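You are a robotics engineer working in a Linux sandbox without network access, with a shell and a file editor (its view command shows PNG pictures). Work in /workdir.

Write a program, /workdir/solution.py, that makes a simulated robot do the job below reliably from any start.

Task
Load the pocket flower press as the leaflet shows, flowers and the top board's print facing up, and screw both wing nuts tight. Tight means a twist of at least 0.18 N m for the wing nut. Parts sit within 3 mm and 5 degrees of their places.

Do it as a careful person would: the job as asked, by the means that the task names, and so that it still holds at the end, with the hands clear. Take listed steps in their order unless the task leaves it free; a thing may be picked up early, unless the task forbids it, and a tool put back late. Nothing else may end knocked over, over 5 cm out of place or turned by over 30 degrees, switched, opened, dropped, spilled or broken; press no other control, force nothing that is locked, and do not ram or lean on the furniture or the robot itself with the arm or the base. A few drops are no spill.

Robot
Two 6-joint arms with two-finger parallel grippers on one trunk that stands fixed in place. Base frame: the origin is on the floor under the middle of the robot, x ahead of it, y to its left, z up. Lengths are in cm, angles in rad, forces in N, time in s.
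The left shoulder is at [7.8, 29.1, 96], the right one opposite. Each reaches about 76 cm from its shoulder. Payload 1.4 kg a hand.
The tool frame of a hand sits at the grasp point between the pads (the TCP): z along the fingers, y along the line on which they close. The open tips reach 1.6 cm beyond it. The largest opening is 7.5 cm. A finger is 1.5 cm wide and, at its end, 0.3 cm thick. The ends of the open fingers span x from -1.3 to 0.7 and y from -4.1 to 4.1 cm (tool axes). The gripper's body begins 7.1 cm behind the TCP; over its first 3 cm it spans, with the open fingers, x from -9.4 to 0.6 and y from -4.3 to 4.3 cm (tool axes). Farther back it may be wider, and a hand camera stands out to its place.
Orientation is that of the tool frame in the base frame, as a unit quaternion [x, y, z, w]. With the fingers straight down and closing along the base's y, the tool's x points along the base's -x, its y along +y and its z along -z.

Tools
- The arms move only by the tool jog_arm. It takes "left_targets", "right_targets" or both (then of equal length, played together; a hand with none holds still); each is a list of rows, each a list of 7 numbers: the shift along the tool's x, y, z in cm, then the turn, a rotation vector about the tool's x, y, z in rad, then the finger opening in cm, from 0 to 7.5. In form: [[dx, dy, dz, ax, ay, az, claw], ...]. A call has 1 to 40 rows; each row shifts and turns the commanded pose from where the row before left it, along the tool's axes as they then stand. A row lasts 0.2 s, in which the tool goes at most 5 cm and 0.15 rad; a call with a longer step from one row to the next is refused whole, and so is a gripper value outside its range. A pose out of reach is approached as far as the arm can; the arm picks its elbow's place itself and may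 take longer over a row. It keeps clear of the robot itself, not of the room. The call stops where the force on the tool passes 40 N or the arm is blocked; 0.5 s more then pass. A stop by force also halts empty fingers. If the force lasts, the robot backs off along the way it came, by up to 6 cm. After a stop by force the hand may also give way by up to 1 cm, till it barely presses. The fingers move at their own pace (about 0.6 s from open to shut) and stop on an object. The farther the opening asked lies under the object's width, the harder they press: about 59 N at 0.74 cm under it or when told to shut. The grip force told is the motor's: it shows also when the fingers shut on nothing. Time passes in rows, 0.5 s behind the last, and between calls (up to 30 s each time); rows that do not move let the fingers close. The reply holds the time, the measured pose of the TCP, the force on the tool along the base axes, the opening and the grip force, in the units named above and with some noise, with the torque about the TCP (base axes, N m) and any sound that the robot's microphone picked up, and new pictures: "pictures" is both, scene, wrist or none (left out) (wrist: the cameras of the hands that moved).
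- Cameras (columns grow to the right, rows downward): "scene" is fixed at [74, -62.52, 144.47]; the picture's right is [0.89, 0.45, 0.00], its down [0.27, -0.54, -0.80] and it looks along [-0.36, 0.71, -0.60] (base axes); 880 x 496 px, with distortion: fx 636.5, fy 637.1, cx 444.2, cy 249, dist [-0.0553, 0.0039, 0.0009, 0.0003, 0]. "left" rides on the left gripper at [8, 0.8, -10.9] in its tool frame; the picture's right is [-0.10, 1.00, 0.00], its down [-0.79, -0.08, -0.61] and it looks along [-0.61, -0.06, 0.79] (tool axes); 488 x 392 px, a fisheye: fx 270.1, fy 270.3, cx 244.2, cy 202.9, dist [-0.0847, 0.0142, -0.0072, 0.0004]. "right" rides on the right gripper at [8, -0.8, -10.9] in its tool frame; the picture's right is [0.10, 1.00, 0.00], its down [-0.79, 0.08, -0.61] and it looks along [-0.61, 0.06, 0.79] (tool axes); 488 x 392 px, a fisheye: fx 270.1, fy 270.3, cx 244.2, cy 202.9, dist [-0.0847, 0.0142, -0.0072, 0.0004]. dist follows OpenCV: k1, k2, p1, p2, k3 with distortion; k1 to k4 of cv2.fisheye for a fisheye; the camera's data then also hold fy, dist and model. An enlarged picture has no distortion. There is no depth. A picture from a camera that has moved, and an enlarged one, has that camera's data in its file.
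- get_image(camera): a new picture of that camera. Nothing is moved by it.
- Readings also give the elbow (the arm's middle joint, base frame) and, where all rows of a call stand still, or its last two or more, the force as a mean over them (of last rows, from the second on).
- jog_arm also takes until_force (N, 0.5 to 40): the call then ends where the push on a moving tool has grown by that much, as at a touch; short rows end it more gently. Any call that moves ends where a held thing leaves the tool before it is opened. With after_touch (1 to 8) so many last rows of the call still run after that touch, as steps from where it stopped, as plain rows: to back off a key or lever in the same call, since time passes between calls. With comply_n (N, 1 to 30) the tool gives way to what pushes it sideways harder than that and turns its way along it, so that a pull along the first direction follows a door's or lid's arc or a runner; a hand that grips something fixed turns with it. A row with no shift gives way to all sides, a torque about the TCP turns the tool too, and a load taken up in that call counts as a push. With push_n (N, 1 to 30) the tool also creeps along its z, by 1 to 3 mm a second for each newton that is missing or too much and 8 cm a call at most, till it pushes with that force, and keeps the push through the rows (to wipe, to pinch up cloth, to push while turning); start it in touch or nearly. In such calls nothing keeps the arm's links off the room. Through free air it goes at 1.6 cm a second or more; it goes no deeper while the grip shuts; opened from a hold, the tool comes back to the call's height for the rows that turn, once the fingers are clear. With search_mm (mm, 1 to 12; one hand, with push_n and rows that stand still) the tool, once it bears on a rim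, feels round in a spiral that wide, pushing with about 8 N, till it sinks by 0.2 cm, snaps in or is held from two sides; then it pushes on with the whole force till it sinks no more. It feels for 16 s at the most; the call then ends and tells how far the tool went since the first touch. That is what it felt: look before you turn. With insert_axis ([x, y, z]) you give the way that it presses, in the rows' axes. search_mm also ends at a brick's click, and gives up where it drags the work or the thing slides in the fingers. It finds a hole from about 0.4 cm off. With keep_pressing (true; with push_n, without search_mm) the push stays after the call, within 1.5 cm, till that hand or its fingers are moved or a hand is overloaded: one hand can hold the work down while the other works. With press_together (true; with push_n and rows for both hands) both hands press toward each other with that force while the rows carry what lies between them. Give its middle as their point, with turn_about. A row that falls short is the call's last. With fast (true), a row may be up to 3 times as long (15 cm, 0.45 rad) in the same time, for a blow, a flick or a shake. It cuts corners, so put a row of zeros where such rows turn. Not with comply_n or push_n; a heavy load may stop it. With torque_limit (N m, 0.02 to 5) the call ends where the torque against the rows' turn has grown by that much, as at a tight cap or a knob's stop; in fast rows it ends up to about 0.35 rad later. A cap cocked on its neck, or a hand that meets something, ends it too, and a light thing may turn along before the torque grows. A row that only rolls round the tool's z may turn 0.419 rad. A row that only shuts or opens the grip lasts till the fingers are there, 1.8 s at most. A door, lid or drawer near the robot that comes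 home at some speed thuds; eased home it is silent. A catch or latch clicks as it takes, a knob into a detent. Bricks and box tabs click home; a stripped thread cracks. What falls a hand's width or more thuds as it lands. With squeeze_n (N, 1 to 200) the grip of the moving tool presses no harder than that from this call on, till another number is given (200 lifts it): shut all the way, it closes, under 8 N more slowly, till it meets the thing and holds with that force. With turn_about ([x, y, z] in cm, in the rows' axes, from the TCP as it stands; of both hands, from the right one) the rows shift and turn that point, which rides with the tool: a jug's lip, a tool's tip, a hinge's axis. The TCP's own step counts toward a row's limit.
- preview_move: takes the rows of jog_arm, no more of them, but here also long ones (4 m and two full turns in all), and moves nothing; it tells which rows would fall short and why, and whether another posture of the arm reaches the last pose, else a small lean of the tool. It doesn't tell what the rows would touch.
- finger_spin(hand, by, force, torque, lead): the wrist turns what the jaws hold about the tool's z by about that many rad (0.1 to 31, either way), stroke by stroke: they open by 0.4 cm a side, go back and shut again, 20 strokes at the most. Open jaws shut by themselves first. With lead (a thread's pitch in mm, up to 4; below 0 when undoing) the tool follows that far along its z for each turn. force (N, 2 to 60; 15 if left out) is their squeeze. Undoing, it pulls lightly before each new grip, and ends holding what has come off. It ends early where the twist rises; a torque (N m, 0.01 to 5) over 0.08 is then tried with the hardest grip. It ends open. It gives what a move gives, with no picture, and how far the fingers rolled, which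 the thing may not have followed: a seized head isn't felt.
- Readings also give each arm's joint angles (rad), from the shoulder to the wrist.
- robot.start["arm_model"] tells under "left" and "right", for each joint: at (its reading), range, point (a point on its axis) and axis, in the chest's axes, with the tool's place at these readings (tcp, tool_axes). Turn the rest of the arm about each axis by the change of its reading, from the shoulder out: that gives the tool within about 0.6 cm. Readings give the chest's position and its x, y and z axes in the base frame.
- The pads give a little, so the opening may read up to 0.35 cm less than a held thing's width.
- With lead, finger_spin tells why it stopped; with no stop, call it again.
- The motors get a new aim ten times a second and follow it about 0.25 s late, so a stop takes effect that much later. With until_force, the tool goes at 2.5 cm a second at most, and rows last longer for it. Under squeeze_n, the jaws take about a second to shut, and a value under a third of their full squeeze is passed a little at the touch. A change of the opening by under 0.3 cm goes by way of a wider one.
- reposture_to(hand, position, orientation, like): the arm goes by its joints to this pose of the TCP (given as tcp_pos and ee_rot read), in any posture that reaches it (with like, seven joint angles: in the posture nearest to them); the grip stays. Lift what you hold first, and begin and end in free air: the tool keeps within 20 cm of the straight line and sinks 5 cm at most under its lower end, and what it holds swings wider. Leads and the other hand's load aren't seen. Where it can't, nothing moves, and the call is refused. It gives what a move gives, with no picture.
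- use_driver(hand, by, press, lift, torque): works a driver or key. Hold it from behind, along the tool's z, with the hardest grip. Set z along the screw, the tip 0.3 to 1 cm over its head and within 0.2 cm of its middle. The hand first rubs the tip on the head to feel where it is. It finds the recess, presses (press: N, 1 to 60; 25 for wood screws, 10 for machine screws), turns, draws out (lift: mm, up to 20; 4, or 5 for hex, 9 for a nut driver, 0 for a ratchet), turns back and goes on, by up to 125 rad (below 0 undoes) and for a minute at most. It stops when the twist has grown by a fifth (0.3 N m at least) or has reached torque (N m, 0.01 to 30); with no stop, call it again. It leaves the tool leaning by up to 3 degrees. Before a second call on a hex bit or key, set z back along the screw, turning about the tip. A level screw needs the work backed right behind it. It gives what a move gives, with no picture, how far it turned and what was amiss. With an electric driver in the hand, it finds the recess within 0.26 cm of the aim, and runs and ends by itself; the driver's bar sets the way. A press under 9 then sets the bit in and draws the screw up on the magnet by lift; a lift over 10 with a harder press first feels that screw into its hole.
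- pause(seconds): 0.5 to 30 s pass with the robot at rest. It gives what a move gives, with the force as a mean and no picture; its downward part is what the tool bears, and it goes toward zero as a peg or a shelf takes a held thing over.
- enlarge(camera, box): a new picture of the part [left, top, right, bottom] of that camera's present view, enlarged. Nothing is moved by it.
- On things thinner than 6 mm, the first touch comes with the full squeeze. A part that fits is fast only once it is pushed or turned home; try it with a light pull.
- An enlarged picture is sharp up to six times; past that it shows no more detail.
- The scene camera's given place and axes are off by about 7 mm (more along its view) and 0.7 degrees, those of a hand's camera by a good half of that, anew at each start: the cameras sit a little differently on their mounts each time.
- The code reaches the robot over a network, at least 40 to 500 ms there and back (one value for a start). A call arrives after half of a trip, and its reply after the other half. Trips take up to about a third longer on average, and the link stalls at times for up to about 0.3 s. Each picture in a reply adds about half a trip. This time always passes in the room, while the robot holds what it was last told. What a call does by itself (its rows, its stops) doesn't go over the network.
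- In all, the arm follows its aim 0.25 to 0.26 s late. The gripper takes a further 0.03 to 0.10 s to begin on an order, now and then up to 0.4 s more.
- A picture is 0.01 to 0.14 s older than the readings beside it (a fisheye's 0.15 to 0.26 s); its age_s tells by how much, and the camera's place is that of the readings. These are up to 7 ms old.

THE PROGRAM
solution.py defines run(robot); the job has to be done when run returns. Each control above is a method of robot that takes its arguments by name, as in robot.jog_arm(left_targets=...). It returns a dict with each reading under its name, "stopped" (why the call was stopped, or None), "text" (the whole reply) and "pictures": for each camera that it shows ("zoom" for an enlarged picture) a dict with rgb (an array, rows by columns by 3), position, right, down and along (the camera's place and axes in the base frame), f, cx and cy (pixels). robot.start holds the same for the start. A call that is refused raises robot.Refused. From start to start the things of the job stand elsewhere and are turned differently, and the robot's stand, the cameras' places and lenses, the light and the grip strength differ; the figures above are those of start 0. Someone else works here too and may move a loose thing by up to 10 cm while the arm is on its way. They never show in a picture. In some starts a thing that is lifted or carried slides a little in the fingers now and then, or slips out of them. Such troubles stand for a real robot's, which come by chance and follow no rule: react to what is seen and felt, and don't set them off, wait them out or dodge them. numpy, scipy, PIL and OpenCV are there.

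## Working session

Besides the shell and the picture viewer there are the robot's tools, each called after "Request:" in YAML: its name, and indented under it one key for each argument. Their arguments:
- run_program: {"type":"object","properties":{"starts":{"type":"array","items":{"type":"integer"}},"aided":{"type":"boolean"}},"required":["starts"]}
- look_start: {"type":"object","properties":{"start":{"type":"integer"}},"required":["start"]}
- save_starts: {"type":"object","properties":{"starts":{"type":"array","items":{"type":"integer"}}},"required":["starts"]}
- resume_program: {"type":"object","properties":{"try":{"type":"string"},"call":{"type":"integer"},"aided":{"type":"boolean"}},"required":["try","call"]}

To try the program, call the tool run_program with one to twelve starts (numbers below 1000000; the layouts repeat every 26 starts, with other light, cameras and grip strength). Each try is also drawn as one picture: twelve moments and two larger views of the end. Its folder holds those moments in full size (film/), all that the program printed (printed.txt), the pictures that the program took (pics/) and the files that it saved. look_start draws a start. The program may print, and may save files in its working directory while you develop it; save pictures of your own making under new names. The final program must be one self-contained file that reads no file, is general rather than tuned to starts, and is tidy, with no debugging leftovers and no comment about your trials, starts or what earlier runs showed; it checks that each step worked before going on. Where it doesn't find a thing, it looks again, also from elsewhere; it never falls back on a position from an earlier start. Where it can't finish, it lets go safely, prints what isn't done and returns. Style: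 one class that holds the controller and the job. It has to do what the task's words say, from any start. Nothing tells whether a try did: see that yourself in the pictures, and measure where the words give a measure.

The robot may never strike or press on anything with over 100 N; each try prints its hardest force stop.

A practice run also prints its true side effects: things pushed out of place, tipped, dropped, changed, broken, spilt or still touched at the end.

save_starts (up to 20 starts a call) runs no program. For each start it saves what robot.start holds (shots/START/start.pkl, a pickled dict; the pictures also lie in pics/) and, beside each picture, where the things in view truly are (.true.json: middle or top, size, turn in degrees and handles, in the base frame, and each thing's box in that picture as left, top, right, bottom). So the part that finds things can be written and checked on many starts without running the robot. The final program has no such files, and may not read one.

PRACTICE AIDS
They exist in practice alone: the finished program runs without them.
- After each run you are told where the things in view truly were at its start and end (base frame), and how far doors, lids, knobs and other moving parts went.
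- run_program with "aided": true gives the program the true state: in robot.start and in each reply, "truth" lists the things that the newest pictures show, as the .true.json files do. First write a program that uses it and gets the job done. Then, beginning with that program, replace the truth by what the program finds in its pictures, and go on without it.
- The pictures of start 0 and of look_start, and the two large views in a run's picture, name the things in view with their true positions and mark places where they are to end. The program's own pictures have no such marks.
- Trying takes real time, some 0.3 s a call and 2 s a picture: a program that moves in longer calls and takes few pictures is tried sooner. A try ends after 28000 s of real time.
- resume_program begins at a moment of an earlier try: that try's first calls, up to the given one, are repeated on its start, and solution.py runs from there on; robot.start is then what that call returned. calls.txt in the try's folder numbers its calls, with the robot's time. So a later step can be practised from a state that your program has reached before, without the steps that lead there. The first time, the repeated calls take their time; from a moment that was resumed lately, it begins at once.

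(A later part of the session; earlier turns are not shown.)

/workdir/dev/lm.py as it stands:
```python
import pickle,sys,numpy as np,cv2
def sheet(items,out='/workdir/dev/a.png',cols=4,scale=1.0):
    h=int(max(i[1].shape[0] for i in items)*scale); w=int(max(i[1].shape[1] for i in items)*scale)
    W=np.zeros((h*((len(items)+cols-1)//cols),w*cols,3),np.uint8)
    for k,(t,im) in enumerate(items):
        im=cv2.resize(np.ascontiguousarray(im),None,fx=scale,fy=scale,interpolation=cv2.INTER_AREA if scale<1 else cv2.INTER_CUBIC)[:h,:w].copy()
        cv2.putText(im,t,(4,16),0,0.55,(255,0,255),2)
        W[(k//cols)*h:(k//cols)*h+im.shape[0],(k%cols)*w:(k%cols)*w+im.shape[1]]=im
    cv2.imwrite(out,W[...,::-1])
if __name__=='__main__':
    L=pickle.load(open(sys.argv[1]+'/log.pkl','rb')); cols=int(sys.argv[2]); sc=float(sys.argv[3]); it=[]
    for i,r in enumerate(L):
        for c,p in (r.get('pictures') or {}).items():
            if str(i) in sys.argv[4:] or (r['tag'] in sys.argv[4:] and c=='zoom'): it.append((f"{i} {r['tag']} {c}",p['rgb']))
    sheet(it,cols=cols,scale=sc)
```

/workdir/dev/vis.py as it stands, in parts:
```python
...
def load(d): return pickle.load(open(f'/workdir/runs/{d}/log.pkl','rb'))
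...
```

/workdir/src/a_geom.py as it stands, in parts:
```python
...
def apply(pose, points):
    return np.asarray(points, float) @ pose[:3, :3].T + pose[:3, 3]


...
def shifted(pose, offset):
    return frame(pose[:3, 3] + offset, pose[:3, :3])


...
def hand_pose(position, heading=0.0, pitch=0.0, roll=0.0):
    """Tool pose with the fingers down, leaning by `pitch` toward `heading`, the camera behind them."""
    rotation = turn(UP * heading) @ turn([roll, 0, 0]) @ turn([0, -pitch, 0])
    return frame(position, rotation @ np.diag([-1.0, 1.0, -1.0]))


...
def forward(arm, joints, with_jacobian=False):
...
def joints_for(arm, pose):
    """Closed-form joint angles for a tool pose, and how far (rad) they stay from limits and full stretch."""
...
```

```bash
cd /workdir; cat src/c_fit.py; cat dev/t38.py dev/fits.py dev/vis.py; ls runs | tail -12
```

```text
# An outline is an array of rows: point (3), tangent (3), outward direction (3), plain band behind it (cm), weight.
def line(start, end, outward, band=0.0, weight=1.0, spacing=0.25):
    start, end = np.asarray(start, float), np.asarray(end, float)
    count = max(2, int(np.linalg.norm(end - start) / spacing))
    points = start + np.outer((np.arange(count) + 0.5) / count, end - start)
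    return np.hstack([points, np.tile([*unit(end - start), *outward, band, weight], (count, 1))])


def arc(centre, radius, count, band=0.0, weight=1.0, sense=1, facing=None, limit=0.15):
    """A level circle, or the part of it that faces one way; sense -1 makes it the rim of a hole."""
    angles = (np.arange(count) + 0.5) * 2 * np.pi / count
    radial = np.column_stack([np.cos(angles), np.sin(angles), np.zeros(count)])
    rows = np.hstack([centre + radius * radial, np.cross(UP, radial), sense * radial, np.tile([band, weight], (count, 1))])
    return rows if facing is None else rows[radial[:, :2] @ unit(facing[:2]) > limit]


def cylinder_sides(eye, foot, radius, height, weight=1.0, spacing=0.2):
    side = unit(np.cross(UP, eye - foot))
    return np.vstack([line(foot + s * side * radius, foot + s * side * radius + UP * height, s * side, 0, weight, spacing)
                      for s in (1, -1)])


def slab(eye, length, width, thickness, bevel, band=0.3, spacing=0.25):
    """Edges of a bevelled plate whose top face is centred on the origin."""
    edges = []
    for outward, half, along in (((1, 0, 0), length / 2, width), ((-1, 0, 0), length / 2, width),
                                 ((0, 1, 0), width / 2, length), ((0, -1, 0), width / 2, length)):
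        outward = np.array(outward, float)
        reach, slant = np.cross(UP, outward) * (along / 2 - 0.2), (eye @ outward - half) / max(eye[2], 1.0)
        crest, shoulder = outward * (half - bevel), outward * half - UP * bevel
        foot = crest - UP * thickness if slant > 1 else outward * half - UP * (thickness - bevel)
        if slant * thickness > 0.1:
            parts = [(foot, 0.0, 0.7), (crest, band, 0.5)]
        else:
            parts = [(foot if slant > 0 else shoulder if slant > -1 else crest, band, 1.0)]
        edges += [line(at - reach, at + reach, outward, plain, weight, spacing * (1.0 if along < 8 else 1.5)) for at, plain, weight in parts]
    return np.vstack(edges)


def prism(corners, low, high, axes=(0, 1, 2)):
    """Planes (outward normal, offset) of a convex anticlockwise polygon drawn out along the third of `axes`."""
    corners = np.asarray(corners, float)
    normals = unit(np.roll(corners, -1, 0) - corners)[:, ::-1] * [1, -1]
    planes = np.vstack([np.column_stack([normals, np.zeros(len(corners)), np.sum(normals * corners, 1)]),
                        (0, 0, 1, high), (0, 0, -1, -low)])
    return planes[:, [*np.argsort(axes), 3]]


def unhidden(outline, eye, *bodies):
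    """The outline without the points that convex bodies hide."""
    for planes in bodies:
        rate = (eye - outline[:, :3]) @ planes[:, :3].T
        crossings = (planes[:, 3] - outline[:, :3] @ planes[:, :3].T) / np.where(np.abs(rate) < 1e-9, 1e-9, rate)
        enters, leaves = np.where(rate < -1e-9, crossings, 0.0).max(1), np.where(rate < -1e-9, 1.0, crossings).min(1)
        outline = outline[np.maximum(enters, 0.0) >= leaves]
    return outline


def moved(outline, pose):
    rotation = pose[:3, :3].T
    return np.hstack([apply(pose, outline[:, :3]), outline[:, 3:6] @ rotation, outline[:, 6:9] @ rotation, outline[:, 9:]])


def sample(image, pixels):
    pixels = np.asarray(pixels, np.float32)
    flat = pixels.reshape(-1, pixels.shape[-2], 2)
    values = cv2.remap(image, flat[..., 0], flat[..., 1], cv2.INTER_LINEAR, borderMode=cv2.BORDER_REPLICATE)
    return values.reshape(pixels.shape[:-1] + image.shape[2:])


def edge_profiles(view, outline, pose, reach):
    """Edge strength across each outline point, and how the point moves across its edge with pose and focal length."""
    def pixels(points, at=pose):
        return project(view, apply(at, points))

    points = outline[:, :3]
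    here = pixels(points)
    tangent = unit(pixels(points + 0.01 * outline[:, 3:6]) - here)
    normal = tangent[:, ::-1] * [1, -1]
    scale = np.sum((pixels(points + 0.01 * outline[:, 6:9]) - here) * normal, 1) / 0.01
    normal *= np.where(scale < 0, -1, 1)[:, None]
    seen = np.all((here > 3) & (here < view.size - 4), 1)
    if view.hidden is not None:
        seen &= sample(view.hidden, here[None])[0] < 0.05
    if seen.sum() < 4:
        return None
    slopes = np.column_stack([np.sum((pixels(points, nudged(pose, step)) - here) * normal, 1) / 1e-3
                              for step in np.eye(6) * 1e-3] + [np.sum((here - view.centre) * normal, 1)])
    here, tangent, normal, scale, slopes, outline = (a[seen] for a in (here, tangent, normal, scale, slopes, outline))
    margin = 16
    offsets = np.arange(-reach - margin, reach + margin + 1)
    grid = here[:, None] + normal[:, None] * offsets[None, :, None]
    profile = np.mean([sample(view.image, grid + tangent[:, None] * k) for k in (-2, -1, 0, 1, 2)], 0)
    change = ndimage.gaussian_filter1d(profile, 1.0, axis=1, order=1)
    surround = ndimage.gaussian_filter1d(profile, 4.0, axis=1)
    contrast = np.linalg.norm(tones(change / surround), axis=2)
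    steepness = contrast * surround.mean(2)
    strength = contrast ** 2 / (contrast ** 2 + 0.03 ** 2)
    if view.hidden is not None:
        strength *= sample(view.hidden, grid) < 0.05
    total = np.cumsum(strength, 1)
    band = np.clip(outline[:, 9] * np.abs(scale), 2, margin - 5).astype(int)[:, None]
    index = np.arange(margin, margin + 2 * reach + 1)[None].repeat(len(here), 0)
    behind = (np.take_along_axis(total, index - 4, 1) - np.take_along_axis(total, index - 4 - band, 1)) / band
    merit = strength[:, margin:-margin] * (1 - np.minimum(1.5 * behind, 0.9) * (outline[:, 9:10] > 0))
    left, middle, right = (steepness[:, margin + k:steepness.shape[1] - margin + k] for k in (-1, 0, 1))
    merit = np.where((middle >= left) & (middle > right), merit, 0.0)
    exact = offsets[margin:-margin] + 0.5 * (right - left) / np.maximum(2 * middle - left - right, 1e-9)
    best = np.argsort(-merit, 1)[:, :5]
    return slopes, np.take_along_axis(exact, best, 1), np.take_along_axis(merit, best, 1), outline


def solve_edges(slopes, offsets, merit, weight, information, pull, draws):
    """The pose step that puts most outline points on edges: random small sets, then reweighted least squares."""
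    count = len(slopes)

    def support(steps, width):
        miss = offsets[None] - (steps @ slopes.T)[:, :, None]
        near = merit[None] * np.exp(-0.5 * (miss / width) ** 2)
        pick = near.argmax(2)
        return near.max(2), offsets[np.arange(count)[None], pick]

    def score(steps, width):
        return support(steps, width)[0] @ weight - 0.5 * np.einsum("ki,ij,kj->k", steps - pull, information, steps - pull)

    def refined(steps):
        for width in (2.5, 2.0, 1.5, 1.2, 1.0, 0.8, 0.8):
            near, target = support(steps, width)
            weighted = (near * weight)[:, :, None] * slopes[None]
            normal = weighted.transpose(0, 2, 1) @ slopes + information
            steps = np.linalg.solve(normal, (np.einsum("kni,kn->ki", weighted, target) + information @ pull)[..., None])[..., 0]
        best = np.argmax(score(steps, 1.0))
        near, target = support(steps[best:best + 1], 1.2)
        return steps[best], near[0], target[0] - slopes @ steps[best], normal[best]

    def drawn(size, chance, step, held):
        """The best steps that meet `size` random edges each, otherwise held near `step`."""
        rows, columns = np.divmod(random.choice(chance.size, (draws, size), p=chance.ravel() / chance.sum()), merit.shape[1])
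        a = slopes[rows]
        right = np.einsum("kni,kn->ki", a, offsets[rows, columns]) + information @ pull + held @ step
        steps = np.linalg.solve(a.transpose(0, 2, 1) @ a + information + held, right[..., None])[..., 0]
        return np.vstack([step, steps[np.argsort(-score(steps, 2.0))[:20]]])

    if not draws:
        return refined(np.zeros((1, 6)))
    random = np.random.default_rng(0)
    leverage = np.einsum("ni,ij,nj->n", slopes, np.linalg.inv(slopes.T @ slopes + information), slopes)
    chance = merit ** 3 * leverage[:, None] + 1e-12
    step, near, miss, normal = refined(drawn(7, chance, np.zeros(6), np.zeros((6, 6))))
    for size, hold in ((2, 0.01), (4, 0.002)):
        unmet = np.abs(offsets - (slopes @ step)[:, None]) > 2
        step, near, miss, normal = refined(drawn(size, chance * (0.1 + unmet), step, hold * normal))
    return step, near, miss, normal


def fit_shape(views, shape, guess, spread, reaches=(24, 8, 4)):
    """Fit a shape's outline to pictures. `spread` holds the guess's doubt along and about the shape's own axes.

    Returns the pose, the share of the outline that lies on edges, the remaining doubt and the matched edges.
    """
    information, pose = np.diag(1 / np.square(spread)), guess
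    for reach in reaches:
        outlines = [shape(apply(inverse(pose), view.pose[:3, 3])) for view in views]
        parts = [part for part in (edge_profiles(*pair, pose, reach) for pair in zip(views, outlines)) if part]
        if not parts:
            return Record(pose=guess, quality=0.0, shown=0.0, doubt=np.array(spread, float))
        slopes, offsets, merit, outline = (np.concatenate(a) for a in zip(*parts))
        pull, weight = step_between(pose, guess), outline[:, 10]
        step, near, miss, normal = solve_edges(slopes[:, :6], offsets, merit, weight, information, pull, 700 if reach > 5 else 0)
        pose = nudged(pose, step)
    return Record(pose=pose, quality=near @ weight / weight.sum(), shown=len(outline) / sum(map(len, outlines)),
                  doubt=np.sqrt(np.diag(np.linalg.inv(normal))), outline=outline, near=near, miss=miss, slopes=slopes)
from vis import *
L=load(sys.argv[1]); lo,hi=map(int,sys.argv[2:4]); arm=list((L['points'] or load(sys.argv[4])['points']).values())[-1][1]['right']
for r in L['log']:
    if lo<=r['n']<=hi and 'clock' in r:
        q=np.array(r['right_joint angles'])[JOINTS]; T=forward(arm,q+arm.offsets); k=r['call'][1]; rows=k.get('right_targets',[])
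        print(r['n'],r['call'][0][:3],len(rows),'t%.1f'%r['clock'],apply(T,(.1,0,1.15)),'h%.1f p%.1f r%.1f'%(np.degrees(np.arctan2(T[1,1],T[0,1]))-90,np.degrees(np.arcsin(-T[2,0])),np.degrees(np.arcsin(T[2,1]))),'w',r['right_width'],r['right_finger_force'],r['right_ft_force'],r['right_torque'])
# usage: fits.py RUN cols scale selector...   (selector: call number, a-b range, or name substring)
from vis import *
def overlay(f,k=1):
    v=f.view; im=cv2.resize(v.rgb,None,fx=k,fy=k,interpolation=cv2.INTER_CUBIC).copy()
    if v.hidden is not None:
        c,_=cv2.findContours(cv2.resize(v.hidden.astype(np.uint8),None,fx=k,fy=k,interpolation=cv2.INTER_NEAREST),cv2.RETR_LIST,cv2.CHAIN_APPROX_SIMPLE); cv2.drawContours(im,c,-1,(0,90,255),1)
    if f.fit.quality:
        for (u,w),n in zip((project(v,apply(f.fit.pose,f.fit.outline[:,:3]))+.5)*k-.5,f.fit.near):
            cv2.circle(im,(int(u*8),int(w*8)),7,(0,255,0) if n>.4 else (255,0,255),-1,cv2.LINE_AA,3)
    return im
if __name__=='__main__':
    L=load(sys.argv[1]); it=[]
    def sel(f):
        for a in sys.argv[4:]:
            if a.isdigit(): ok=f.n==int(a)
            elif a[0].isdigit(): lo,hi=map(int,a.split('-')); ok=lo<=f.n<=hi
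            else: ok=a in f.who
            if ok: return True
    last={}
    for f in L['fits']:
        if sel(f):
            key=(f.view.rgb.sum(),f.who.split('/')[1])
            if key not in last or f.fit.quality>=last[key].fit.quality-.02: last[key]=f
    k=float(sys.argv[3])
    sheet([('%d %s q%.2f m%.2f'%(f.n,f.who.split('/')[1][:14],f.fit.quality,marks_seen(f.fit)),overlay(f,k)) for f in last.values()],cols=int(sys.argv[2]))
import glob,pickle,sys
for f in sorted(glob.glob('/workdir/src/[a-f]_*.py')): exec(compile(open(f).read(),f,'exec'))
from lm import sheet
np.set_printoptions(precision=2,suppress=True,linewidth=200)
def draw(view,shape,pose,img=None,col=(255,0,255),k=1):
    img=cv2.resize(view.rgb,None,fx=k,fy=k,interpolation=cv2.INTER_CUBIC) if img is None else img
    o=shape(apply(inverse(pose),view.pose[:3,3]))
    for u,v in (project(view,apply(pose,o[:,:3]))+0.5)*k-0.5:
        if abs(u)<5000 and abs(v)<5000: cv2.circle(img,(int(round(u*8)),int(round(v*8))),6,col,-1,cv2.LINE_AA,3)
    return img
def load(d): return pickle.load(open(f'/workdir/runs/{d}/log.pkl','rb'))
def tcp(r,h): s=r['state']; return frame(s[h+'_tcp_pos'],Rotation.from_quat(s[h+'_ee_rot']).as_matrix())
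def ortho(view,pose,x0,x1,y0,y1,res=0.01,plane='xy',off=0,grid=0.5):
    a,b=np.meshgrid(np.arange(x0,x1,res),np.arange(y1,y0,-res))
    P={'xy':np.dstack([a,b,a*0+off]),'xz':np.dstack([a,a*0+off,b]),'yz':np.dstack([a*0+off,a,b])}[plane]
    im=sample(view.rgb,project(view,apply(pose,P))).copy()
    im=(255*(im/max(np.percentile(im,99),1)).clip(0,1)**0.8).astype(np.uint8)
    for g in np.arange(np.ceil(x0/grid)*grid,x1,grid):
        u=int(round((g-x0)/res)); im[::4,min(u,im.shape[1]-1)]=(0,255,255); cv2.putText(im,'%g'%round(g,2),(u+1,im.shape[0]-3),0,0.35,(255,255,255),1)
    for g in np.arange(np.ceil(y0/grid)*grid,y1,grid):
        v=int(round((y1-g)/res)); im[min(v,im.shape[0]-1),::4]=(0,255,255); cv2.putText(im,'%g'%round(g,2),(1,v-2),0,0.35,(255,255,255),1)
    return im
def png(path):
    import json
    p=json.load(open(path+'.json')); p['rgb']=cv2.imread(path+'.png')[...,::-1].copy(); return make_view(p)
023_start2
024_start2
025_start2
026_start2
027_start2
028_start2
029_start2
030_start2
031_start1
031_start12
031_start23
031_start6
```

```bash
cd /workdir; grep -v '>>' runs/031_start23/log.txt | cut -c1-170 | grep -v sight_nut | tail -75; grep '>>' runs/031_start23/log.txt | cut -c1-250 | tail -8
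```

```text
209 see_part_at_bolt<208 right -1 -> [43.26  7.35 81.92] q 0.83 0.78 [4.9 0.2 -0.6]
211 see_part_at_bolt<210 right -1 -> [43.24  7.31 82.06] q 0.82 0.72 [3.9 0.2 3.2]
221 see_part_at_bolt<220 right -1 -> [43.22  7.25 82.06] q 0.79 0.81 [1.5 -0.4 -8.1]
221 thread_part<201 right -1 -> True q 0.72 0.79 0.81 
225 locate_press<223 right -> rec q 0.66 (48.28 3.07 78.20 | 0.0 -0.0 -39.5)
226 part_is_on<223 right washer -1 -> True q 0.66 0.82 
226 CP s9
229 sight_part<228 right nut -> (52.43 -13.17 77.47 | 0.4 -0.0 150.2) q 0.89 
232 sight_part<231 right nut -> (52.42 -13.18 77.46 | 0.5 -0.0 150.3) q 0.83 
234 take_part<227 right nut -> True q 0.89 0.83 3.26 p29
236 see_part_at_bolt<235 right 1 -> [53.48 -1.08 81.75] q 0.84 0.86 [-0.8 -1.9 15.0]
242 see_part_at_bolt<241 right 1 -> [53.07 -1.42 81.98] q 0.78 0.83 [-1.1 0.2 -0.8]
243 thread_part<234 right 1 -> True q 0.86 0.78 0.83 
247 locate_press<245 right -> rec q 0.64 (47.76 2.70 78.20 | 0.0 -0.0 -40.1)
248 part_is_on<245 right nut 1 -> True q 0.64 0.88 0.78 
248 CP s10
251 locate_press<249 left -> rec q 0.64 (47.86 2.60 78.20 | 0.0 -0.0 -40.3)
255 hold_press<249 left -> None q 0.64 5.14
261 turn_gripped<260 right -> None q w3.25 of 34 to h-2 T0.09
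271 turn_gripped<270 right -> None q w1.20 of 75 to h11 T0.09
280 turn_gripped<279 right -> None q w3.25 of 90 to h12 T0.10
293 turn_gripped<287 right -> 0.54 q w3.25 of 34 to h-13 T0.61
299 turn_gripped<298 right -> None q w1.23 of 66 to h11 T0.09
310 turn_gripped<309 right -> None q w3.25 of 87 to h11 T0.10
317 turn_gripped<316 right -> None q w1.23 of 90 to h13 T0.11
336 turn_gripped<327 right -> 0.49 q w1.25 of 34 to h-12 T0.54
347 turn_gripped<346 right -> None q w3.25 of 69 to h13 T0.12
353 turn_gripped<352 right -> None q w3.25 of 34 to h-10 T0.14
387 turn_gripped<380 right -> 0.57 q w3.25 of 34 to h-14 T0.66
393 turn_gripped<392 right -> None q w1.25 of 65 to h11 T0.08
403 turn_gripped<402 right -> None q w3.25 of 90 to h11 T0.12
414 turn_gripped<413 right -> None q w1.25 of 90 to h12 T0.11
425 turn_gripped<422 right -> 0.50 q w1.23 of 34 to h-12 T0.52
436 turn_gripped<435 right -> None q w3.25 of 65 to h11 T0.11
445 turn_gripped<444 right -> None q w1.25 of 90 to h13 T0.11
458 turn_gripped<452 right -> 0.58 q w1.23 of 34 to h-14 T0.70
469 turn_gripped<468 right -> None q w3.25 of 63 to h11 T0.12
476 turn_gripped<475 right -> None q w1.23 of 90 to h13 T0.11
490 turn_gripped<486 right -> 0.47 q w1.23 of 34 to h-14 T0.50
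494 screw<255 right -> True q 0.80 0.83 0.92 
498 CP s11
501 sight_part<500 right nut -> (57.17 -15.91 77.46 | 0.4 0.1 151.0) q 0.91 
507 sight_part<506 right nut -> (57.15 -15.95 77.51 | 0.7 0.0 150.8) q 0.82 
509 take_part<499 right nut -> True q 0.91 0.82 3.26 p24
511 see_part_at_bolt<510 right -1 -> None q 0.84 0.35 False
514 locate_press<512 right -> rec q 0.67 (48.22 2.87 78.20 | 0.0 -0.0 -42.7)
516 see_part_at_bolt<515 right -1 -> [43.45  7.27 81.92] q 0.82 0.78 [0.7 2.2 11.9]
525 see_part_at_bolt<524 right -1 -> [43.07  7.02 82.11] q 0.78 0.68 [-0.9 -0.3 -1.1]
526 thread_part<509 right -1 -> True q 0.78 0.78 0.68 
530 locate_press<528 right -> rec q 0.42 0.36 0.60 (47.51 2.25 78.20 | 0.0 -0.0 -43.5)
531 part_is_on<528 right nut -1 -> True q 0.60 0.86 0.65 
531 CP s12
534 locate_press<532 right -> rec q 0.58 (47.52 2.26 78.20 | 0.0 -0.0 -43.5)
540 hold_press<532 right -> None q 0.78 0.84 0.73 3.28
548 turn_gripped<547 left -> None q w3.25 of 90 to h-46 T0.09
554 turn_gripped<553 left -> None q w1.23 of 90 to h-45 T0.09
561 turn_gripped<560 left -> None q w3.25 of 90 to h-43 T0.08
569 turn_gripped<568 left -> None q w1.23 of 90 to h-43 T0.10
576 turn_gripped<575 left -> None q w3.25 of 90 to h-42 T0.09
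585 turn_gripped<584 left -> None q w1.23 of 90 to h-42 T0.09
592 turn_gripped<591 left -> None q w3.25 of 90 to h-41 T0.09
600 turn_gripped<599 left -> None q w3.25 of 66 to h-107 T0.01
607 turn_gripped<606 left -> None q w1.23 of 89 to h-107 T0.01
617 turn_gripped<616 left -> None q w3.25 of 90 to h-105 T0.06
624 turn_gripped<623 left -> None q w1.23 of 90 to h-105 T0.02
633 turn_gripped<632 left -> None q w3.25 of 90 to h-104 T0.04
640 turn_gripped<639 left -> None q w1.23 of 90 to h-104 T0.03
647 turn_gripped<646 left -> None q w3.25 of 90 to h-104 T0.01
655 turn_gripped<654 left -> None q w1.23 of 90 to h-104 T0.03
665 turn_gripped<664 left -> None q w3.25 of 90 to h-104 T0.07
672 turn_gripped<671 left -> None q w1.23 of 90 to h-104 T0.09
683 turn_gripped<682 left -> None q w3.25 of 90 to h-103 T0.03
689 turn_gripped<688 left -> None q w1.23 of 90 to h-103 T0.04
736 turn_gripped<695 left -> None q w3.25 of 90 to h-100 T0.20
750 screw<540 left -> False q 0.28 0.25 0.29 
   >> 288 jog_arm ['stopped in row 13 (right hand): the torque grew by the amount asked; the commanded pose is now the measured one']
   >> 328 jog_arm ['stopped in row 11 (right hand): the torque grew by the amount asked; the commanded pose is now the measured one']
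   >> 366 jog_arm ["right hand out of reach, approached as far as the arm can: row 1 (row 1: the arm can't take that pose from this posture; short by 0.4 cm and 0.052 rad)"]
   >> 381 jog_arm ['stopped in row 14 (right hand): the torque grew by the amount asked; the commanded pose is now the measured one']
   >> 423 jog_arm ['stopped in row 12 (right hand): the torque grew by the amount asked; the commanded pose is now the measured one']
   >> 453 jog_arm ['stopped in row 13 (right hand): the torque grew by the amount asked; the commanded pose is now the measured one']
   >> 487 jog_arm ['stopped in row 13 (right hand): the torque grew by the amount asked; the commanded pose is now the measured one']
   >> 696 jog_arm ['stopped in row 26 (left hand): the torque grew by the amount asked; the commanded pose is now the measured one']
```

```bash
cd /workdir/dev; python t38.py 031_start23 300 345 | cut -c1-150
```

```text
300 jog 3 t611.6 [52.78 -1.8  82.72] h11.3 p39.1 r-0.6 w 1.23 51.7 [-2.1, -1.6, 0.5] [0.1, -0.1, 0.02]
301 jog 3 t613.1 [52.78 -1.8  82.72] h11.3 p39.1 r-0.6 w 5.45 0.1 [-2.3, -1.8, 0.1] [0.04, -0.05, 0.0]
302 jog 17 t617.2 [52.99 -1.58 83.21] h-260.5 p38.9 r-0.5 w 5.45 0.1 [2.9, 1.1, 1.1] [-0.06, 0.0, -0.02]
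304 jog 3 t619.1 [52.59 -1.77 82.7 ] h-260.4 p38.3 r0.3 w 5.45 0.1 [1.8, 0.6, -0.4] [-0.06, -0.03, 0.01]
305 jog 3 t620.4 [52.79 -1.56 82.51] h-260.3 p38.4 r-0.3 w 5.45 0.1 [10.2, 2.7, -0.3] [-0.01, 0.02, 0.01]
306 jog 3 t621.7 [52.49 -1.73 82.6 ] h-260.3 p38.1 r0.4 w 5.45 0.0 [0.4, -0.2, -1.8] [-0.03, -0.03, -0.05]
307 jog 3 t623.0 [53.02 -1.61 83.1 ] h-260.4 p38.5 r-1.1 w 5.45 0.0 [10.0, 2.4, -0.4] [-0.03, 0.0, 0.0]
308 jog 3 t624.5 [52.72 -1.68 82.94] h-261.0 p38.2 r-0.0 w 5.45 0.1 [-5.0, -1.6, -0.5] [0.04, -0.04, 0.05]
309 jog 3 t626.0 [52.65 -1.8  83.01] h-260.9 p38.2 r0.2 w 3.25 51.2 [-8.7, -2.1, 0.3] [0.03, -0.08, 0.01]
310 jog 33 t635.3 [52.66 -1.77 82.99] h11.3 p38.5 r-0.3 w 3.25 51.1 [-3.4, -4.6, -0.4] [0.01, -0.08, 0.1]
311 jog 3 t636.6 [52.61 -1.82 82.92] h11.4 p38.4 r-0.4 w 3.25 50.9 [2.1, 1.1, 0.2] [-0.02, 0.06, 0.07]
312 jog 3 t638.1 [52.61 -1.82 82.92] h11.4 p38.4 r-0.4 w 5.54 0.0 [2.2, 1.3, 1.6] [0.01, 0.02, 0.04]
313 jog 18 t642.5 [52.57 -1.55 82.97] h-258.1 p38.9 r-0.2 w 5.54 0.0 [3.8, 1.3, -0.7] [0.0, 0.07, 0.0]
315 jog 3 t644.4 [52.68 -1.8  82.66] h-256.9 p38.5 r-0.8 w 5.54 0.1 [-6.3, -0.7, -0.3] [-0.01, -0.01, -0.01]
316 jog 3 t646.1 [52.68 -1.8  82.66] h-256.9 p38.5 r-0.8 w 1.23 51.4 [-1.2, -0.4, -0.8] [-0.02, -0.02, 0.0]
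317 jog 34 t654.0 [52.75 -1.8  82.57] h13.3 p38.4 r-0.8 w 1.23 51.1 [-4.7, -4.5, 0.9] [0.09, -0.05, 0.11]
318 jog 3 t655.3 [52.82 -1.92 82.56] h13.3 p38.3 r-0.8 w 1.23 51.1 [-1.0, -1.2, 0.6] [-0.03, -0.05, 0.0]
319 jog 3 t657.2 [52.83 -1.85 82.58] h13.3 p38.5 r-0.8 w 5.46 0.0 [0.6, -0.2, 0.1] [-0.05, 0.01, -0.02]
320 jog 5 t659.0 [52.43 -2.01 81.92] h13.7 p38.0 r-0.2 w 5.46 0.0 [1.4, 0.6, -0.5] [-0.04, 0.05, -0.02]
322 jog 3 t660.8 [52.89 -2.03 82.45] h13.2 p39.1 r-0.3 w 5.46 0.2 [0.8, 1.4, 0.5] [0.01, 0.04, -0.01]
323 jog 3 t662.1 [52.8  -1.89 82.45] h13.6 p39.1 r-0.6 w 5.46 0.0 [4.6, 1.9, -1.4] [-0.03, 0.1, 0.11]
324 jog 3 t663.4 [52.77 -1.83 82.45] h13.7 p39.0 r-0.4 w 5.46 0.1 [0.8, 0.0, -0.7] [0.0, 0.02, 0.07]
325 jog 3 t664.7 [52.82 -1.93 82.45] h13.6 p39.0 r-0.4 w 5.46 0.1 [-1.6, -0.9, -0.8] [0.0, 0.01, 0.04]
326 jog 3 t666.0 [52.8  -1.89 82.45] h13.6 p39.1 r-0.6 w 5.46 0.0 [0.3, 1.0, -0.8] [-0.01, 0.01, 0.04]
327 jog 3 t667.7 [52.86 -1.99 82.45] h13.5 p39.1 r-0.6 w 1.25 51.2 [-0.6, 0.7, -1.4] [-0.04, 0.0, -0.01]
328 jog 14 t672.0 [52.79 -1.97 82.47] h-11.8 p38.7 r-0.8 w 1.25 50.5 [1.6, 1.9, 0.1] [0.12, -0.07, 0.14]
329 jog 4 t673.5 [52.72 -1.91 82.47] h-12.0 p38.7 r-0.7 w 1.25 51.4 [0.1, -0.9, 2.4] [0.28, 0.12, 0.39]
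330 jog 4 t675.0 [52.7  -1.91 82.46] h-12.0 p38.7 r-0.7 w 1.25 51.3 [-5.1, -6.3, -0.3] [0.37, -0.04, 0.44]
331 jog 4 t676.5 [52.75 -1.88 82.52] h-12.0 p38.7 r-0.6 w 1.25 50.5 [-4.4, -5.6, 1.0] [0.36, -0.06, 0.46]
332 jog 4 t678.0 [52.75 -1.88 82.52] h-12.0 p38.7 r-0.6 w 1.25 51.1 [-4.6, -6.2, -0.1] [0.37, -0.04, 0.42]
333 jog 4 t679.6 [52.73 -1.89 82.42] h-12.0 p38.7 r-0.7 w 1.25 51.1 [-4.4, -5.0, 0.8] [0.41, -0.04, 0.46]
334 jog 4 t681.1 [52.73 -1.89 82.42] h-12.0 p38.7 r-0.7 w 1.25 50.8 [-4.7, -5.1, 0.6] [0.36, -0.06, 0.42]
335 jog 4 t682.6 [52.69 -1.92 82.4 ] h-12.0 p38.6 r-0.8 w 1.25 51.0 [-3.7, -4.7, 0.8] [0.35, -0.07, 0.44]
336 jog 4 t684.1 [52.73 -1.91 82.48] h-12.4 p38.6 r-0.7 w 1.25 50.9 [-4.8, -6.9, 0.2] [0.43, -0.09, 0.54]
337 jog 3 t685.4 [52.9  -1.91 82.54] h-10.8 p39.0 r-0.7 w 1.25 50.7 [4.3, 3.5, 1.1] [-0.01, 0.11, -0.07]
338 jog 3 t687.8 [52.86 -1.93 82.52] h-10.9 p38.9 r-0.7 w 5.53 0.1 [0.1, -0.6, -0.9] [0.0, -0.03, -0.03]
339 jog 18 t692.1 [52.77 -1.83 82.94] h81.5 p38.9 r-0.3 w 5.53 0.0 [-3.5, -2.2, -0.4] [-0.02, -0.03, 0.0]
341 jog 3 t693.9 [52.56 -1.83 83.12] h81.0 p38.5 r0.5 w 5.53 0.1 [-5.3, -1.9, -0.8] [0.01, -0.05, 0.0]
342 jog 3 t695.2 [52.96 -1.74 83.06] h80.5 p39.0 r0.0 w 5.53 0.2 [2.3, 1.2, 0.0] [-0.06, 0.11, 0.02]
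343 jog 3 t696.5 [52.99 -1.8  82.63] h80.4 p38.5 r0.4 w 5.53 0.2 [-6.8, -2.9, -0.9] [-0.08, -0.04, -0.03]
344 jog 3 t697.8 [52.88 -1.88 82.58] h80.3 p38.3 r0.6 w 5.53 0.0 [0.5, 0.1, 0.4] [0.01, -0.01, 0.03]
345 jog 3 t699.1 [53.01 -1.79 82.73] h80.3 p38.5 r0.4 w 5.53 0.0 [1.4, 0.6, 0.4] [-0.04, 0.01, -0.04]
```

```bash
cd /workdir/dev; cat > t40.py <<'E'
from vis import *
for run in sys.argv[1:]:
    L=load(run); print(run)
    lo=L['points']['s10'][0]
    for n,k,r,e0,e in L['settles']:
        if n>lo: print(n,k,int(r),np.round(e0*[10,10,10,57,57,57],1),end=' | ')
    print()
E
python t40.py 031_start23 | fold -w 220; grep sight_nut ../runs/031_start23/log.txt | cut -c1-100 | sed -e 's/sight_nut<[0-9]* //' -e 's/0.0 -0.0//' | awk 'NR%2==0' | head -40
```

```text
031_start23
253 1 1 [ 1.6  0.3  0.1 -0.1  0.   0. ] | 259 0 1 [-0.2  0.1  0.1  0.1  0.1 -1.7] | 265 4 1 [-1.3 -0.2 -0.8  0.  -0.1  1.4] | 275 3 1 [-2.1 -3.9 -3.6 -0.1  0.3  1. ] | 284 2 1 [ 0.3 -1.4 -0.9  0.  -0.2  3.3] | 297 0 1 [-
0.2  0.8 -1.  -0.1  0.3 -1.6] | 303 5 0 [-2.8 -2.7 -3.4 -0.   0.6  0.2] | 314 1 1 [ 0.6 -2.1 -3.7  0.   0.2  1.7] | 321 5 0 [ 4.3  0.2  6.4  0.4 -0.8 -0.1] | 340 5 0 [ 0.7 -0.5 -1.7  0.1  0.3 -3. ] | 351 0 1 [ 1.   0.5 -
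0.3  0.3 -0.  -0.5] | 357 5 0 [ 1.6 -1.  -0.6  0.4 -0.  -9.6] | 367 5 0 [ 7.  -6.9 -7.7 -1.4  1.8 -2. ] | 377 2 1 [-4.2 -0.3 -3.7  0.5  0.2 -0.1] | 391 0 1 [ 0.5 -0.6  0.1 -0.   0.3 -0.5] | 397 4 1 [-3.7 -0.6  0.2 -0.2  
0.1 -0.8] | 407 5 0 [-2.  -3.6 -6.4 -0.4  0.5  1.8] | 418 3 1 [ 2.7  0.3  4.9  0.3 -0.6  0.6] | 429 5 0 [-0.7 -1.3 -3.2 -0.2  0.4 -1.7] | 440 3 1 [ 0.3 -1.1 -2.8  0.1 -0.   2. ] | 449 2 1 [ 4.7 -1.2  6.   0.5 -0.6  1. ] 
| 462 5 0 [ 0.1 -1.5 -4.4 -0.4  0.7 -1.5] | 473 1 1 [-1.9 -1.3 -2.9  0.1  0.3  1.3] | 480 5 0 [ 1.1  0.3  4.   0.2 -0.5  0.5] | 502 4 1 [-0.6  1.6 -4.3 -0.   0.2  0.1] | 517 5 1 [ 0.3 -0.6 -2.3  0.1  0.2  0.1] | 538 1 1 
[-0.2 -1.2 -2.5  0.   0.3 -1.5] | 544 2 1 [-0.6  2.8 -0.8  0.1  0.2  1.1] | 552 0 1 [-0.3  0.3  0.9  0.1  0.3  1.7] | 558 1 1 [-0.8 -0.3 -1.3  0.4  0.2  0.2] | 565 2 1 [-0.1 -1.4  1.6 -0.2  0.1 -0.7] | 573 1 1 [-1.4 -0.8
 -2.   0.   0.1  0.6] | 580 3 1 [ 0.3 -1.2 -0.9  0.1  0.  -1. ] | 589 1 1 [-0.3 -1.7 -0.5  0.1  0.2  0.5] | 596 2 1 [-0.2 -3.9  1.1 -0.3 -0.2  0.3] | 604 1 1 [ 0.6  1.8 -0.5  0.2  0.1 -0.1] | 611 4 1 [-1.9 -0.4 -2.7  0.2
  0.1  0.5] | 621 1 1 [-2.7  0.6 -1.3  0.1  0.4 -0. ] | 628 3 1 [ 1.  -1.6 -0.5 -0.4 -0.1  0.4] | 637 1 1 [ 0.3 -1.8  2.2 -0.  -0.3 -0.3] | 644 1 1 [ 1.1  1.  -1.6 -0.2  0.1  0.7] | 651 2 1 [-0.4 -1.3 -0.1  0.1 -0.2  0.2
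] | 659 4 1 [ 1.2  0.5 -1.4 -0.   0.3  0.5] | 669 1 1 [ 1.6 -0.4  1.3 -0.  -0.2 -0.5] | 676 5 0 [ 0.  -0.9 -1.3  0.1 -0.   0.8] | 687 0 1 [ 0.3  0.5 -0.7 -0.1 -0.1  0. ] | 693 1 1 [ 1.1 -1.2 -0.5 -0.1 -0.2  1.1] | 
257 right -> ((53.01 -1.52 82.42 |  121.4) 0.47) q 0.87 0.79 
265 right -> ((52.86 -1.46 82.43 |  87.0) 0.44) q 0.80 0.82 
284 right -> ((52.94 -1.90 82.43 |  -74.1) 0.39) q 0.81 0.85 
303 right -> ((52.77 -1.78 82.41 |  -170.5) 0.36) q 0.84 0.80 
321 right -> ((52.86 -1.88 82.33 |  13.6) 0.32) q 0.86 0.91 
351 right -> ((52.82 -1.69 82.29 |  -76.5) 0.31) q 0.81 0.88 
367 right -> ((53.15 -1.61 82.84 |  107.2) 0.08) q 0.47 0.82 0.71 
391 right -> ((53.05 -1.74 82.27 |  75.8) 0.27) q 0.78 0.77 
407 right -> ((52.71 -1.78 82.26 |  -78.0) 0.22) q 0.81 0.80 
429 right -> ((52.87 -1.86 82.21 |  166.0) 0.17) q 0.85 0.72 
449 right -> ((53.02 -1.97 82.21 |  14.6) 0.16) q 0.79 0.90 
473 right -> ((52.88 -1.88 82.14 |  -77.4) 0.14) q 0.82 0.80 
531 right -> ((42.92 6.90 82.35 |  135.0) 0.40) q 0.86 0.65 
538 right -> ((52.45 -2.19 82.09 |  163.7) 0.09) q 0.84 0.73 
544 left -> ((42.98 7.01 82.48 |  134.6) 0.44) q 0.87 0.71 
558 left -> ((42.79 7.22 82.48 |  -43.2) 0.37) q 0.85 0.72 
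573 left -> ((42.57 7.14 82.42 |  137.2) 0.32) q 0.86 0.72 
589 left -> ((42.37 7.02 82.37 |  -42.0) 0.27) q 0.85 0.71 
604 left -> ((42.38 6.76 82.31 |  162.8) 0.25) q 0.74 0.73 
621 left -> ((42.38 6.73 82.25 |  -15.3) 0.20) q 0.71 0.75 
637 left -> ((42.38 6.68 82.20 |  165.2) 0.14) q 0.71 0.74 
651 left -> ((42.48 6.76 82.16 |  -14.5) 0.10) q 0.69 0.74 
669 left -> ((42.67 7.01 82.10 |  165.8) 0.05) q 0.68 0.75 
687 left -> ((42.74 7.11 82.05 |  -13.3) 0.00) q 0.65 0.73 
740 left -> (None None) q 0.17 0.21 0.27 
746 left -> (None None) q 0.24 0.24 0.28 
```

```bash
cd /workdir/dev; cat > t41.py <<'E'
from vis import *
for run,side,end in (('031_start23','right',1),('031_start6','right',1),('031_start23','left',-1)):
    L=load(run); st=list(L['points'].values())[-1][1]; arm=st[side]; print(run,side,'offsets',np.degrees(arm.offsets))
    if run=='031_start23' and side=='right': print(np.degrees(arm.limits).T)
    for dist in ((44,48,52,56) if side=='right' else (38,44)):
      for pitch in (15,21,27,33,39,45):
        out=[]
        for h in range(-100,101,5):
            T=hand_pose((0,0,0),np.radians(h),np.radians(pitch)); T=shifted(T,arm.hub+[dist,0,82.5]-apply(T,(.1,0,1.15)))
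            q,m=joints_for(arm,T); q2,m2=joints_for(arm,forward(arm,q-arm.offsets))
            out.append((h,min(m,m2)))
        r=lambda t:[h for h,m in out if m>t] or [0]
        print(dist,pitch,*['%d..%d'%(r(t)[0],r(t)[-1]) for t in (0.0,.12,.25)],end='  | ')
      print()
L=load('031_start23')
for r in L['log']:
    if r['n'] in (310,317,328,336,366,365,302): print(r['n'],np.degrees(r['right_joint angles']))
E
python t41.py; tail -12 ../runs/031_start6/log.txt | cut -c1-200
```

```text
031_start23 right offsets [-0.37  0.12  0.35  0.7   0.47  0.04]
[[-148.  -88.    2.  -88.    2. -118.]
 [ 173.  118.  175.   88.  178.  118.]]
44 15 -100..100 -100..100 -100..100  | 44 21 -100..100 -100..100 -100..100  | 44 27 -100..100 -100..100 -95..95  | 44 33 -100..100 -100..100 -90..90  | 44 39 -100..100 -95..95 -90..90  | 44 45 -95..95 -90..90 -85..85  | 
48 15 -100..100 -100..100 -100..100  | 48 21 -100..100 -100..100 -95..95  | 48 27 -100..100 -100..100 -90..90  | 48 33 -100..100 -95..95 -90..90  | 48 39 -95..95 -90..90 -85..85  | 48 45 -90..90 -90..90 -85..85  | 
52 15 -85..85 -65..65 -35..35  | 52 21 -85..85 -75..75 -65..65  | 52 27 -85..85 -80..80 -70..70  | 52 33 -85..85 -80..80 -75..75  | 52 39 -85..85 -80..80 -75..75  | 52 45 -80..80 -80..80 -75..75  | 
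56 15 0..0 0..0 0..0  | 56 21 -30..30 -10..10 0..0  | 56 27 -55..55 -45..45 -40..40  | 56 33 -60..60 -60..60 -50..50  | 56 39 -65..65 -65..65 -60..60  | 56 45 -70..70 -65..65 -65..65  | 
031_start6 right offsets [ 1.88 -0.19  0.27 -1.47  4.18  2.69]
44 15 -100..100 -100..100 -100..100  | 44 21 -100..100 -100..100 -100..95  | 44 27 -100..100 -100..100 -95..90  | 44 33 -100..100 -100..95 -90..90  | 44 39 -100..100 -95..90 -90..85  | 44 45 -95..95 -90..90 -85..85  | 
48 15 -100..100 -100..100 -100..100  | 48 21 -100..100 -100..100 -95..95  | 48 27 -100..100 -100..100 -90..90  | 48 33 -100..100 -95..95 -85..85  | 48 39 -95..95 -90..90 -85..85  | 48 45 -90..90 -85..85 -85..85  | 
52 15 -85..85 -65..65 -35..35  | 52 21 -85..85 -75..75 -65..65  | 52 27 -85..85 -80..80 -70..70  | 52 33 -85..85 -80..80 -75..75  | 52 39 -85..85 -80..80 -75..75  | 52 45 -80..80 -80..80 -75..75  | 
56 15 0..0 0..0 0..0  | 56 21 -30..35 -10..10 0..0  | 56 27 -55..55 -45..45 -40..40  | 56 33 -60..60 -60..60 -50..50  | 56 39 -65..65 -65..65 -60..60  | 56 45 -70..70 -65..65 -65..65  | 
031_start23 left offsets [-0.24  0.02  0.31 -0.12 -1.56 -1.97]
38 15 -100..100 -100..100 -100..100  | 38 21 -100..100 -100..100 -95..95  | 38 27 -100..100 -100..100 -95..90  | 38 33 -100..100 -95..95 -90..90  | 38 39 -100..95 -95..90 -85..85  | 38 45 -95..95 -90..85 -85..80  | 
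44 15 -100..100 -100..100 -100..100  | 44 21 -100..100 -100..100 -100..95  | 44 27 -100..100 -100..100 -95..95  | 44 33 -100..100 -100..95 -90..90  | 44 39 -100..100 -95..95 -90..85  | 44 45 -95..95 -90..90 -85..85  | 
302 [ 23.78  63.88   0.    40.39  63.08  52.08 -72.42]
310 [ 34.72  42.51   0.    83.48  16.67 103.88  18.22]
317 [ 34.49  42.97   0.    83.71  15.81 102.9   16.1 ]
328 [ 37.47  48.87   0.    71.91  30.71 118.09  41.48]
336 [ 37.59  49.1    0.    71.39  31.4  118.32  42.28]
365 [ 24.01  63.03   0.    42.4   62.91  49.68 -81.02]
366 [ 24.01  73.51   0.    20.11  79.3   50.08 -84.28]
426 turn_gripped<425 right -> None q w3.23 of 90 to h18 T0.09
430 sight_nut<429 right -> ((47.06 8.93 82.39 | 0.0 -0.0 -69.9) 0.29) q 0.80 0.76 
433 turn_gripped<432 right -> None q w1.22 of 90 to h18 T0.12
437 sight_nut<436 right -> ((47.26 8.65 82.23 | 0.0 -0.0 -160.0) 0.29) q 0.42 0.78 0.84 
   >> 441 jog_arm ['stopped in row 14 (right hand): the torque grew by the amount asked; the commanded pose is now the measured one']
443 turn_gripped<440 right -> 0.57 q w1.22 of 34 to h-13 T0.58
447 sight_nut<446 right -> ((47.23 8.90 82.18 | 0.0 -0.0 164.6) 0.23) q 0.83 0.74 
453 turn_gripped<452 right -> None q w3.23 of 60 to h13 T0.08
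457 sight_nut<456 right -> ((47.12 8.92 82.27 | 0.0 -0.0 105.4) 0.22) q 0.80 0.79 
460 turn_gripped<459 right -> None q w1.09 of 90 to h14 T0.08
464 sight_nut<463 right -> ((47.03 8.82 82.26 | 0.0 -0.0 36.5) 0.20) q 0.86 0.75 
470 sight_nut<469 right -> ((47.10 8.90 82.29 | 0.0 -0.0 36.0) 0.20) q 0.86 0.76 
```

```bash
cd /workdir; ls runs/031_start6 runs/031_start6/film | head -40; cat dev/t30.py | head -30; cd dev; python t30.py | head -30
```

```text
runs/031_start6:
calls.txt
film
film.png
log.pkl
log.txt
pics
printed.txt
solution.py

runs/031_start6/film:
00_0s.png
01_40s.png
02_70s.png
03_122s.png
04_177s.png
05_231s.png
06_330s.png
07_416s.png
08_574s.png
09_796s.png
10_884s.png
11_993s.png
from vis import *
from kin import things,start
print({t['name'] for t in things(0)})
for i in range(26):
    s=start(i); T=things(i); A={h:arm_geometry(s['arm_model'][h],np.array(s['chest position'])) for h in('left','right')}
    hub={h:A[h].points[0][:2] for h in A}
    b=[t for t in T if t['name']=='pocket press base'][0]; c=np.array(b['centre'][:2]); y=np.radians(b['yaw']); u=np.array([np.cos(y),np.sin(y)])*6.6
    d=lambda p:'%2.0f/%2.0f'%tuple(np.linalg.norm(p-hub[h]) for h in hub)
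    W={tuple(np.round(t['centre'][:2])):t for t in T if 'washer' in t['name']}.values(); N={tuple(np.round(t['centre'][:2])):t for t in T if 'nut' in t['name'] and 'board' not in t['name']}.values()
    bear=lambda p,h:np.degrees(np.arctan2(*(p-hub[h])[::-1]))
    print('%2d'%i,'base',np.round(c),'%4.0f'%b['yaw'],'bolts',d(c-u),d(c+u),'wash',*[d(np.array(t['centre'][:2])) for t in W],'nuts',*[d(np.array(t['centre'][:2]))+' y%4.0f b%3.0f/%3.0f'%(t['yaw'],bear(np.array(t['centre'][:2]),'left'),bear(np.array(t['centre'][:2]),'right')) for t in N])
print(hub); print(A['right'].limits)
{'vent card', 'peg board', 'thick washer', 'pocket press base', 'drying rest', 'waxed sheet', 'fern blotter', 'daisy blotter', 'top board', 'wing nut', 'paper cup'}
 0 base [43.  8.]  -52 bolts 37/55 49/53 wash 56/44 62/47 nuts 55/48 y -30 b-41/ 29 61/51 y -30 b-40/ 24
 1 base [41.  3.]  -37 bolts 37/47 51/49 wash 70/45 75/50 nuts 68/47 y -24 b-47/ 13 73/52 y -24 b-45/  9
 2 base [43.  6.]  -46 bolts 38/52 50/52 wash 62/49 68/50 nuts 63/53 y -58 b-39/ 22 69/54 y -58 b-41/ 16
 3 base [45.  0.]  -41 bolts 42/49 56/51 wash 68/45 73/47 nuts 68/48 y 115 b-46/ 13 74/51 y -64 b-47/  7
 4 base [40.  4.]  -50 bolts 37/50 49/49 wash 63/42 69/44 nuts 64/46 y -56 b-46/ 18 69/48 y -56 b-47/ 11
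 5 base [44.  1.]  -45 bolts 42/49 55/50 wash 64/44 69/46 nuts 65/48 y -56 b-45/ 18 70/50 y -56 b-45/ 12
 6 base [47. 19.]  -42 bolts 37/65 48/64 wash 52/54 58/55 nuts 53/58 y -38 b-29/ 37 58/59 y -38 b-30/ 32
 7 base [46.  4.]  -48 bolts 42/53 54/53 wash 66/50 71/51 nuts 67/54 y -61 b-40/ 18 73/55 y -61 b-42/ 12
 8 base [43.  8.]  -50 bolts 37/54 49/53 wash 61/48 67/49 nuts 62/52 y -54 b-40/ 23 68/53 y -54 b-41/ 17
 9 base [47.  4.]  -54 bolts 42/54 54/53 wash 67/47 73/51 nuts 66/51 y -33 b-43/ 17 72/54 y -33 b-42/ 12
10 base [43.  8.]  -46 bolts 37/53 49/53 wash 62/47 67/49 nuts 63/52 y -57 b-40/ 22 68/53 y -57 b-42/ 16
11 base [45. -3.]  -46 bolts 44/47 58/49 wash 72/47 77/51 nuts 71/51 y -48 b-46/ 10 77/54 y -48 b-46/  5
12 base [41.  4.]  -47 bolts 37/49 50/49 wash 61/41 67/45 nuts 61/45 y -39 b-46/ 21 66/48 y -39 b-46/ 15
13 base [41.  4.]  -47 bolts 37/50 50/50 wash 62/42 68/45 nuts 62/46 y -49 b-46/ 20 68/49 y -49 b-46/ 13
14 base [42.  3.]  -48 bolts 39/49 52/49 wash 60/41 66/42 nuts 61/45 y -60 b-46/ 21 66/46 y -60 b-47/ 14
15 base [44.  6.]  -37 bolts 38/52 52/54 wash 60/46 66/49 nuts 60/50 y -35 b-41/ 25 65/53 y -35 b-40/ 20
16 base [42.  2.]  -38 bolts 40/47 53/50 wash 63/43 69/46 nuts 63/47 y -50 b-45/ 19 69/50 y -50 b-45/ 13
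17 base [43.  6.]  -44 bolts 38/52 51/53 wash 65/48 70/49 nuts 66/52 y -63 b-41/ 18 71/53 y -63 b-43/ 12
18 base [42.  2.]  -46 bolts 39/48 52/49 wash 65/45 71/47 nuts 66/49 y -52 b-45/ 17 71/51 y -52 b-45/ 11
19 base [44.  7.]  -34 bolts 38/52 51/55 wash 61/45 65/50 nuts 58/48 y -11 b-42/ 26 63/51 y-179 b-41/ 21
20 base [42.  2.]  -49 bolts 40/49 52/49 wash 59/41 64/42 nuts 59/45 y -55 b-46/ 23 65/47 y -55 b-46/ 16
21 base [41.  4.]  -44 bolts 37/49 50/49 wash 61/41 67/44 nuts 60/45 y -37 b-47/ 21 66/48 y -37 b-46/ 16
22 base [41.  3.]  -35 bolts 38/47 51/50 wash 62/42 68/44 nuts 62/46 y -49 b-46/ 19 68/48 y -49 b-46/ 13
23 base [49.  3.]  -39 bolts 44/53 57/56 wash 65/46 70/50 nuts 63/50 y -29 b-43/ 20 69/53 y -29 b-42/ 16
24 base [42.  1.]  137 bolts 53/49 40/47 wash 61/43 67/45 nuts 62/47 y -54 b-44/ 21 67/49 y -54 b-45/ 15
25 base [46.  6.]  -46 bolts 40/54 53/54 wash 62/45 67/50 nuts 61/48 y -24 b-43/ 23 66/52 y -24 b-41/ 19
{'left': array([ 6., 30.]), 'right': array([  6., -30.])}
[[-2.58  3.02]
 [-1.54  2.06]
```

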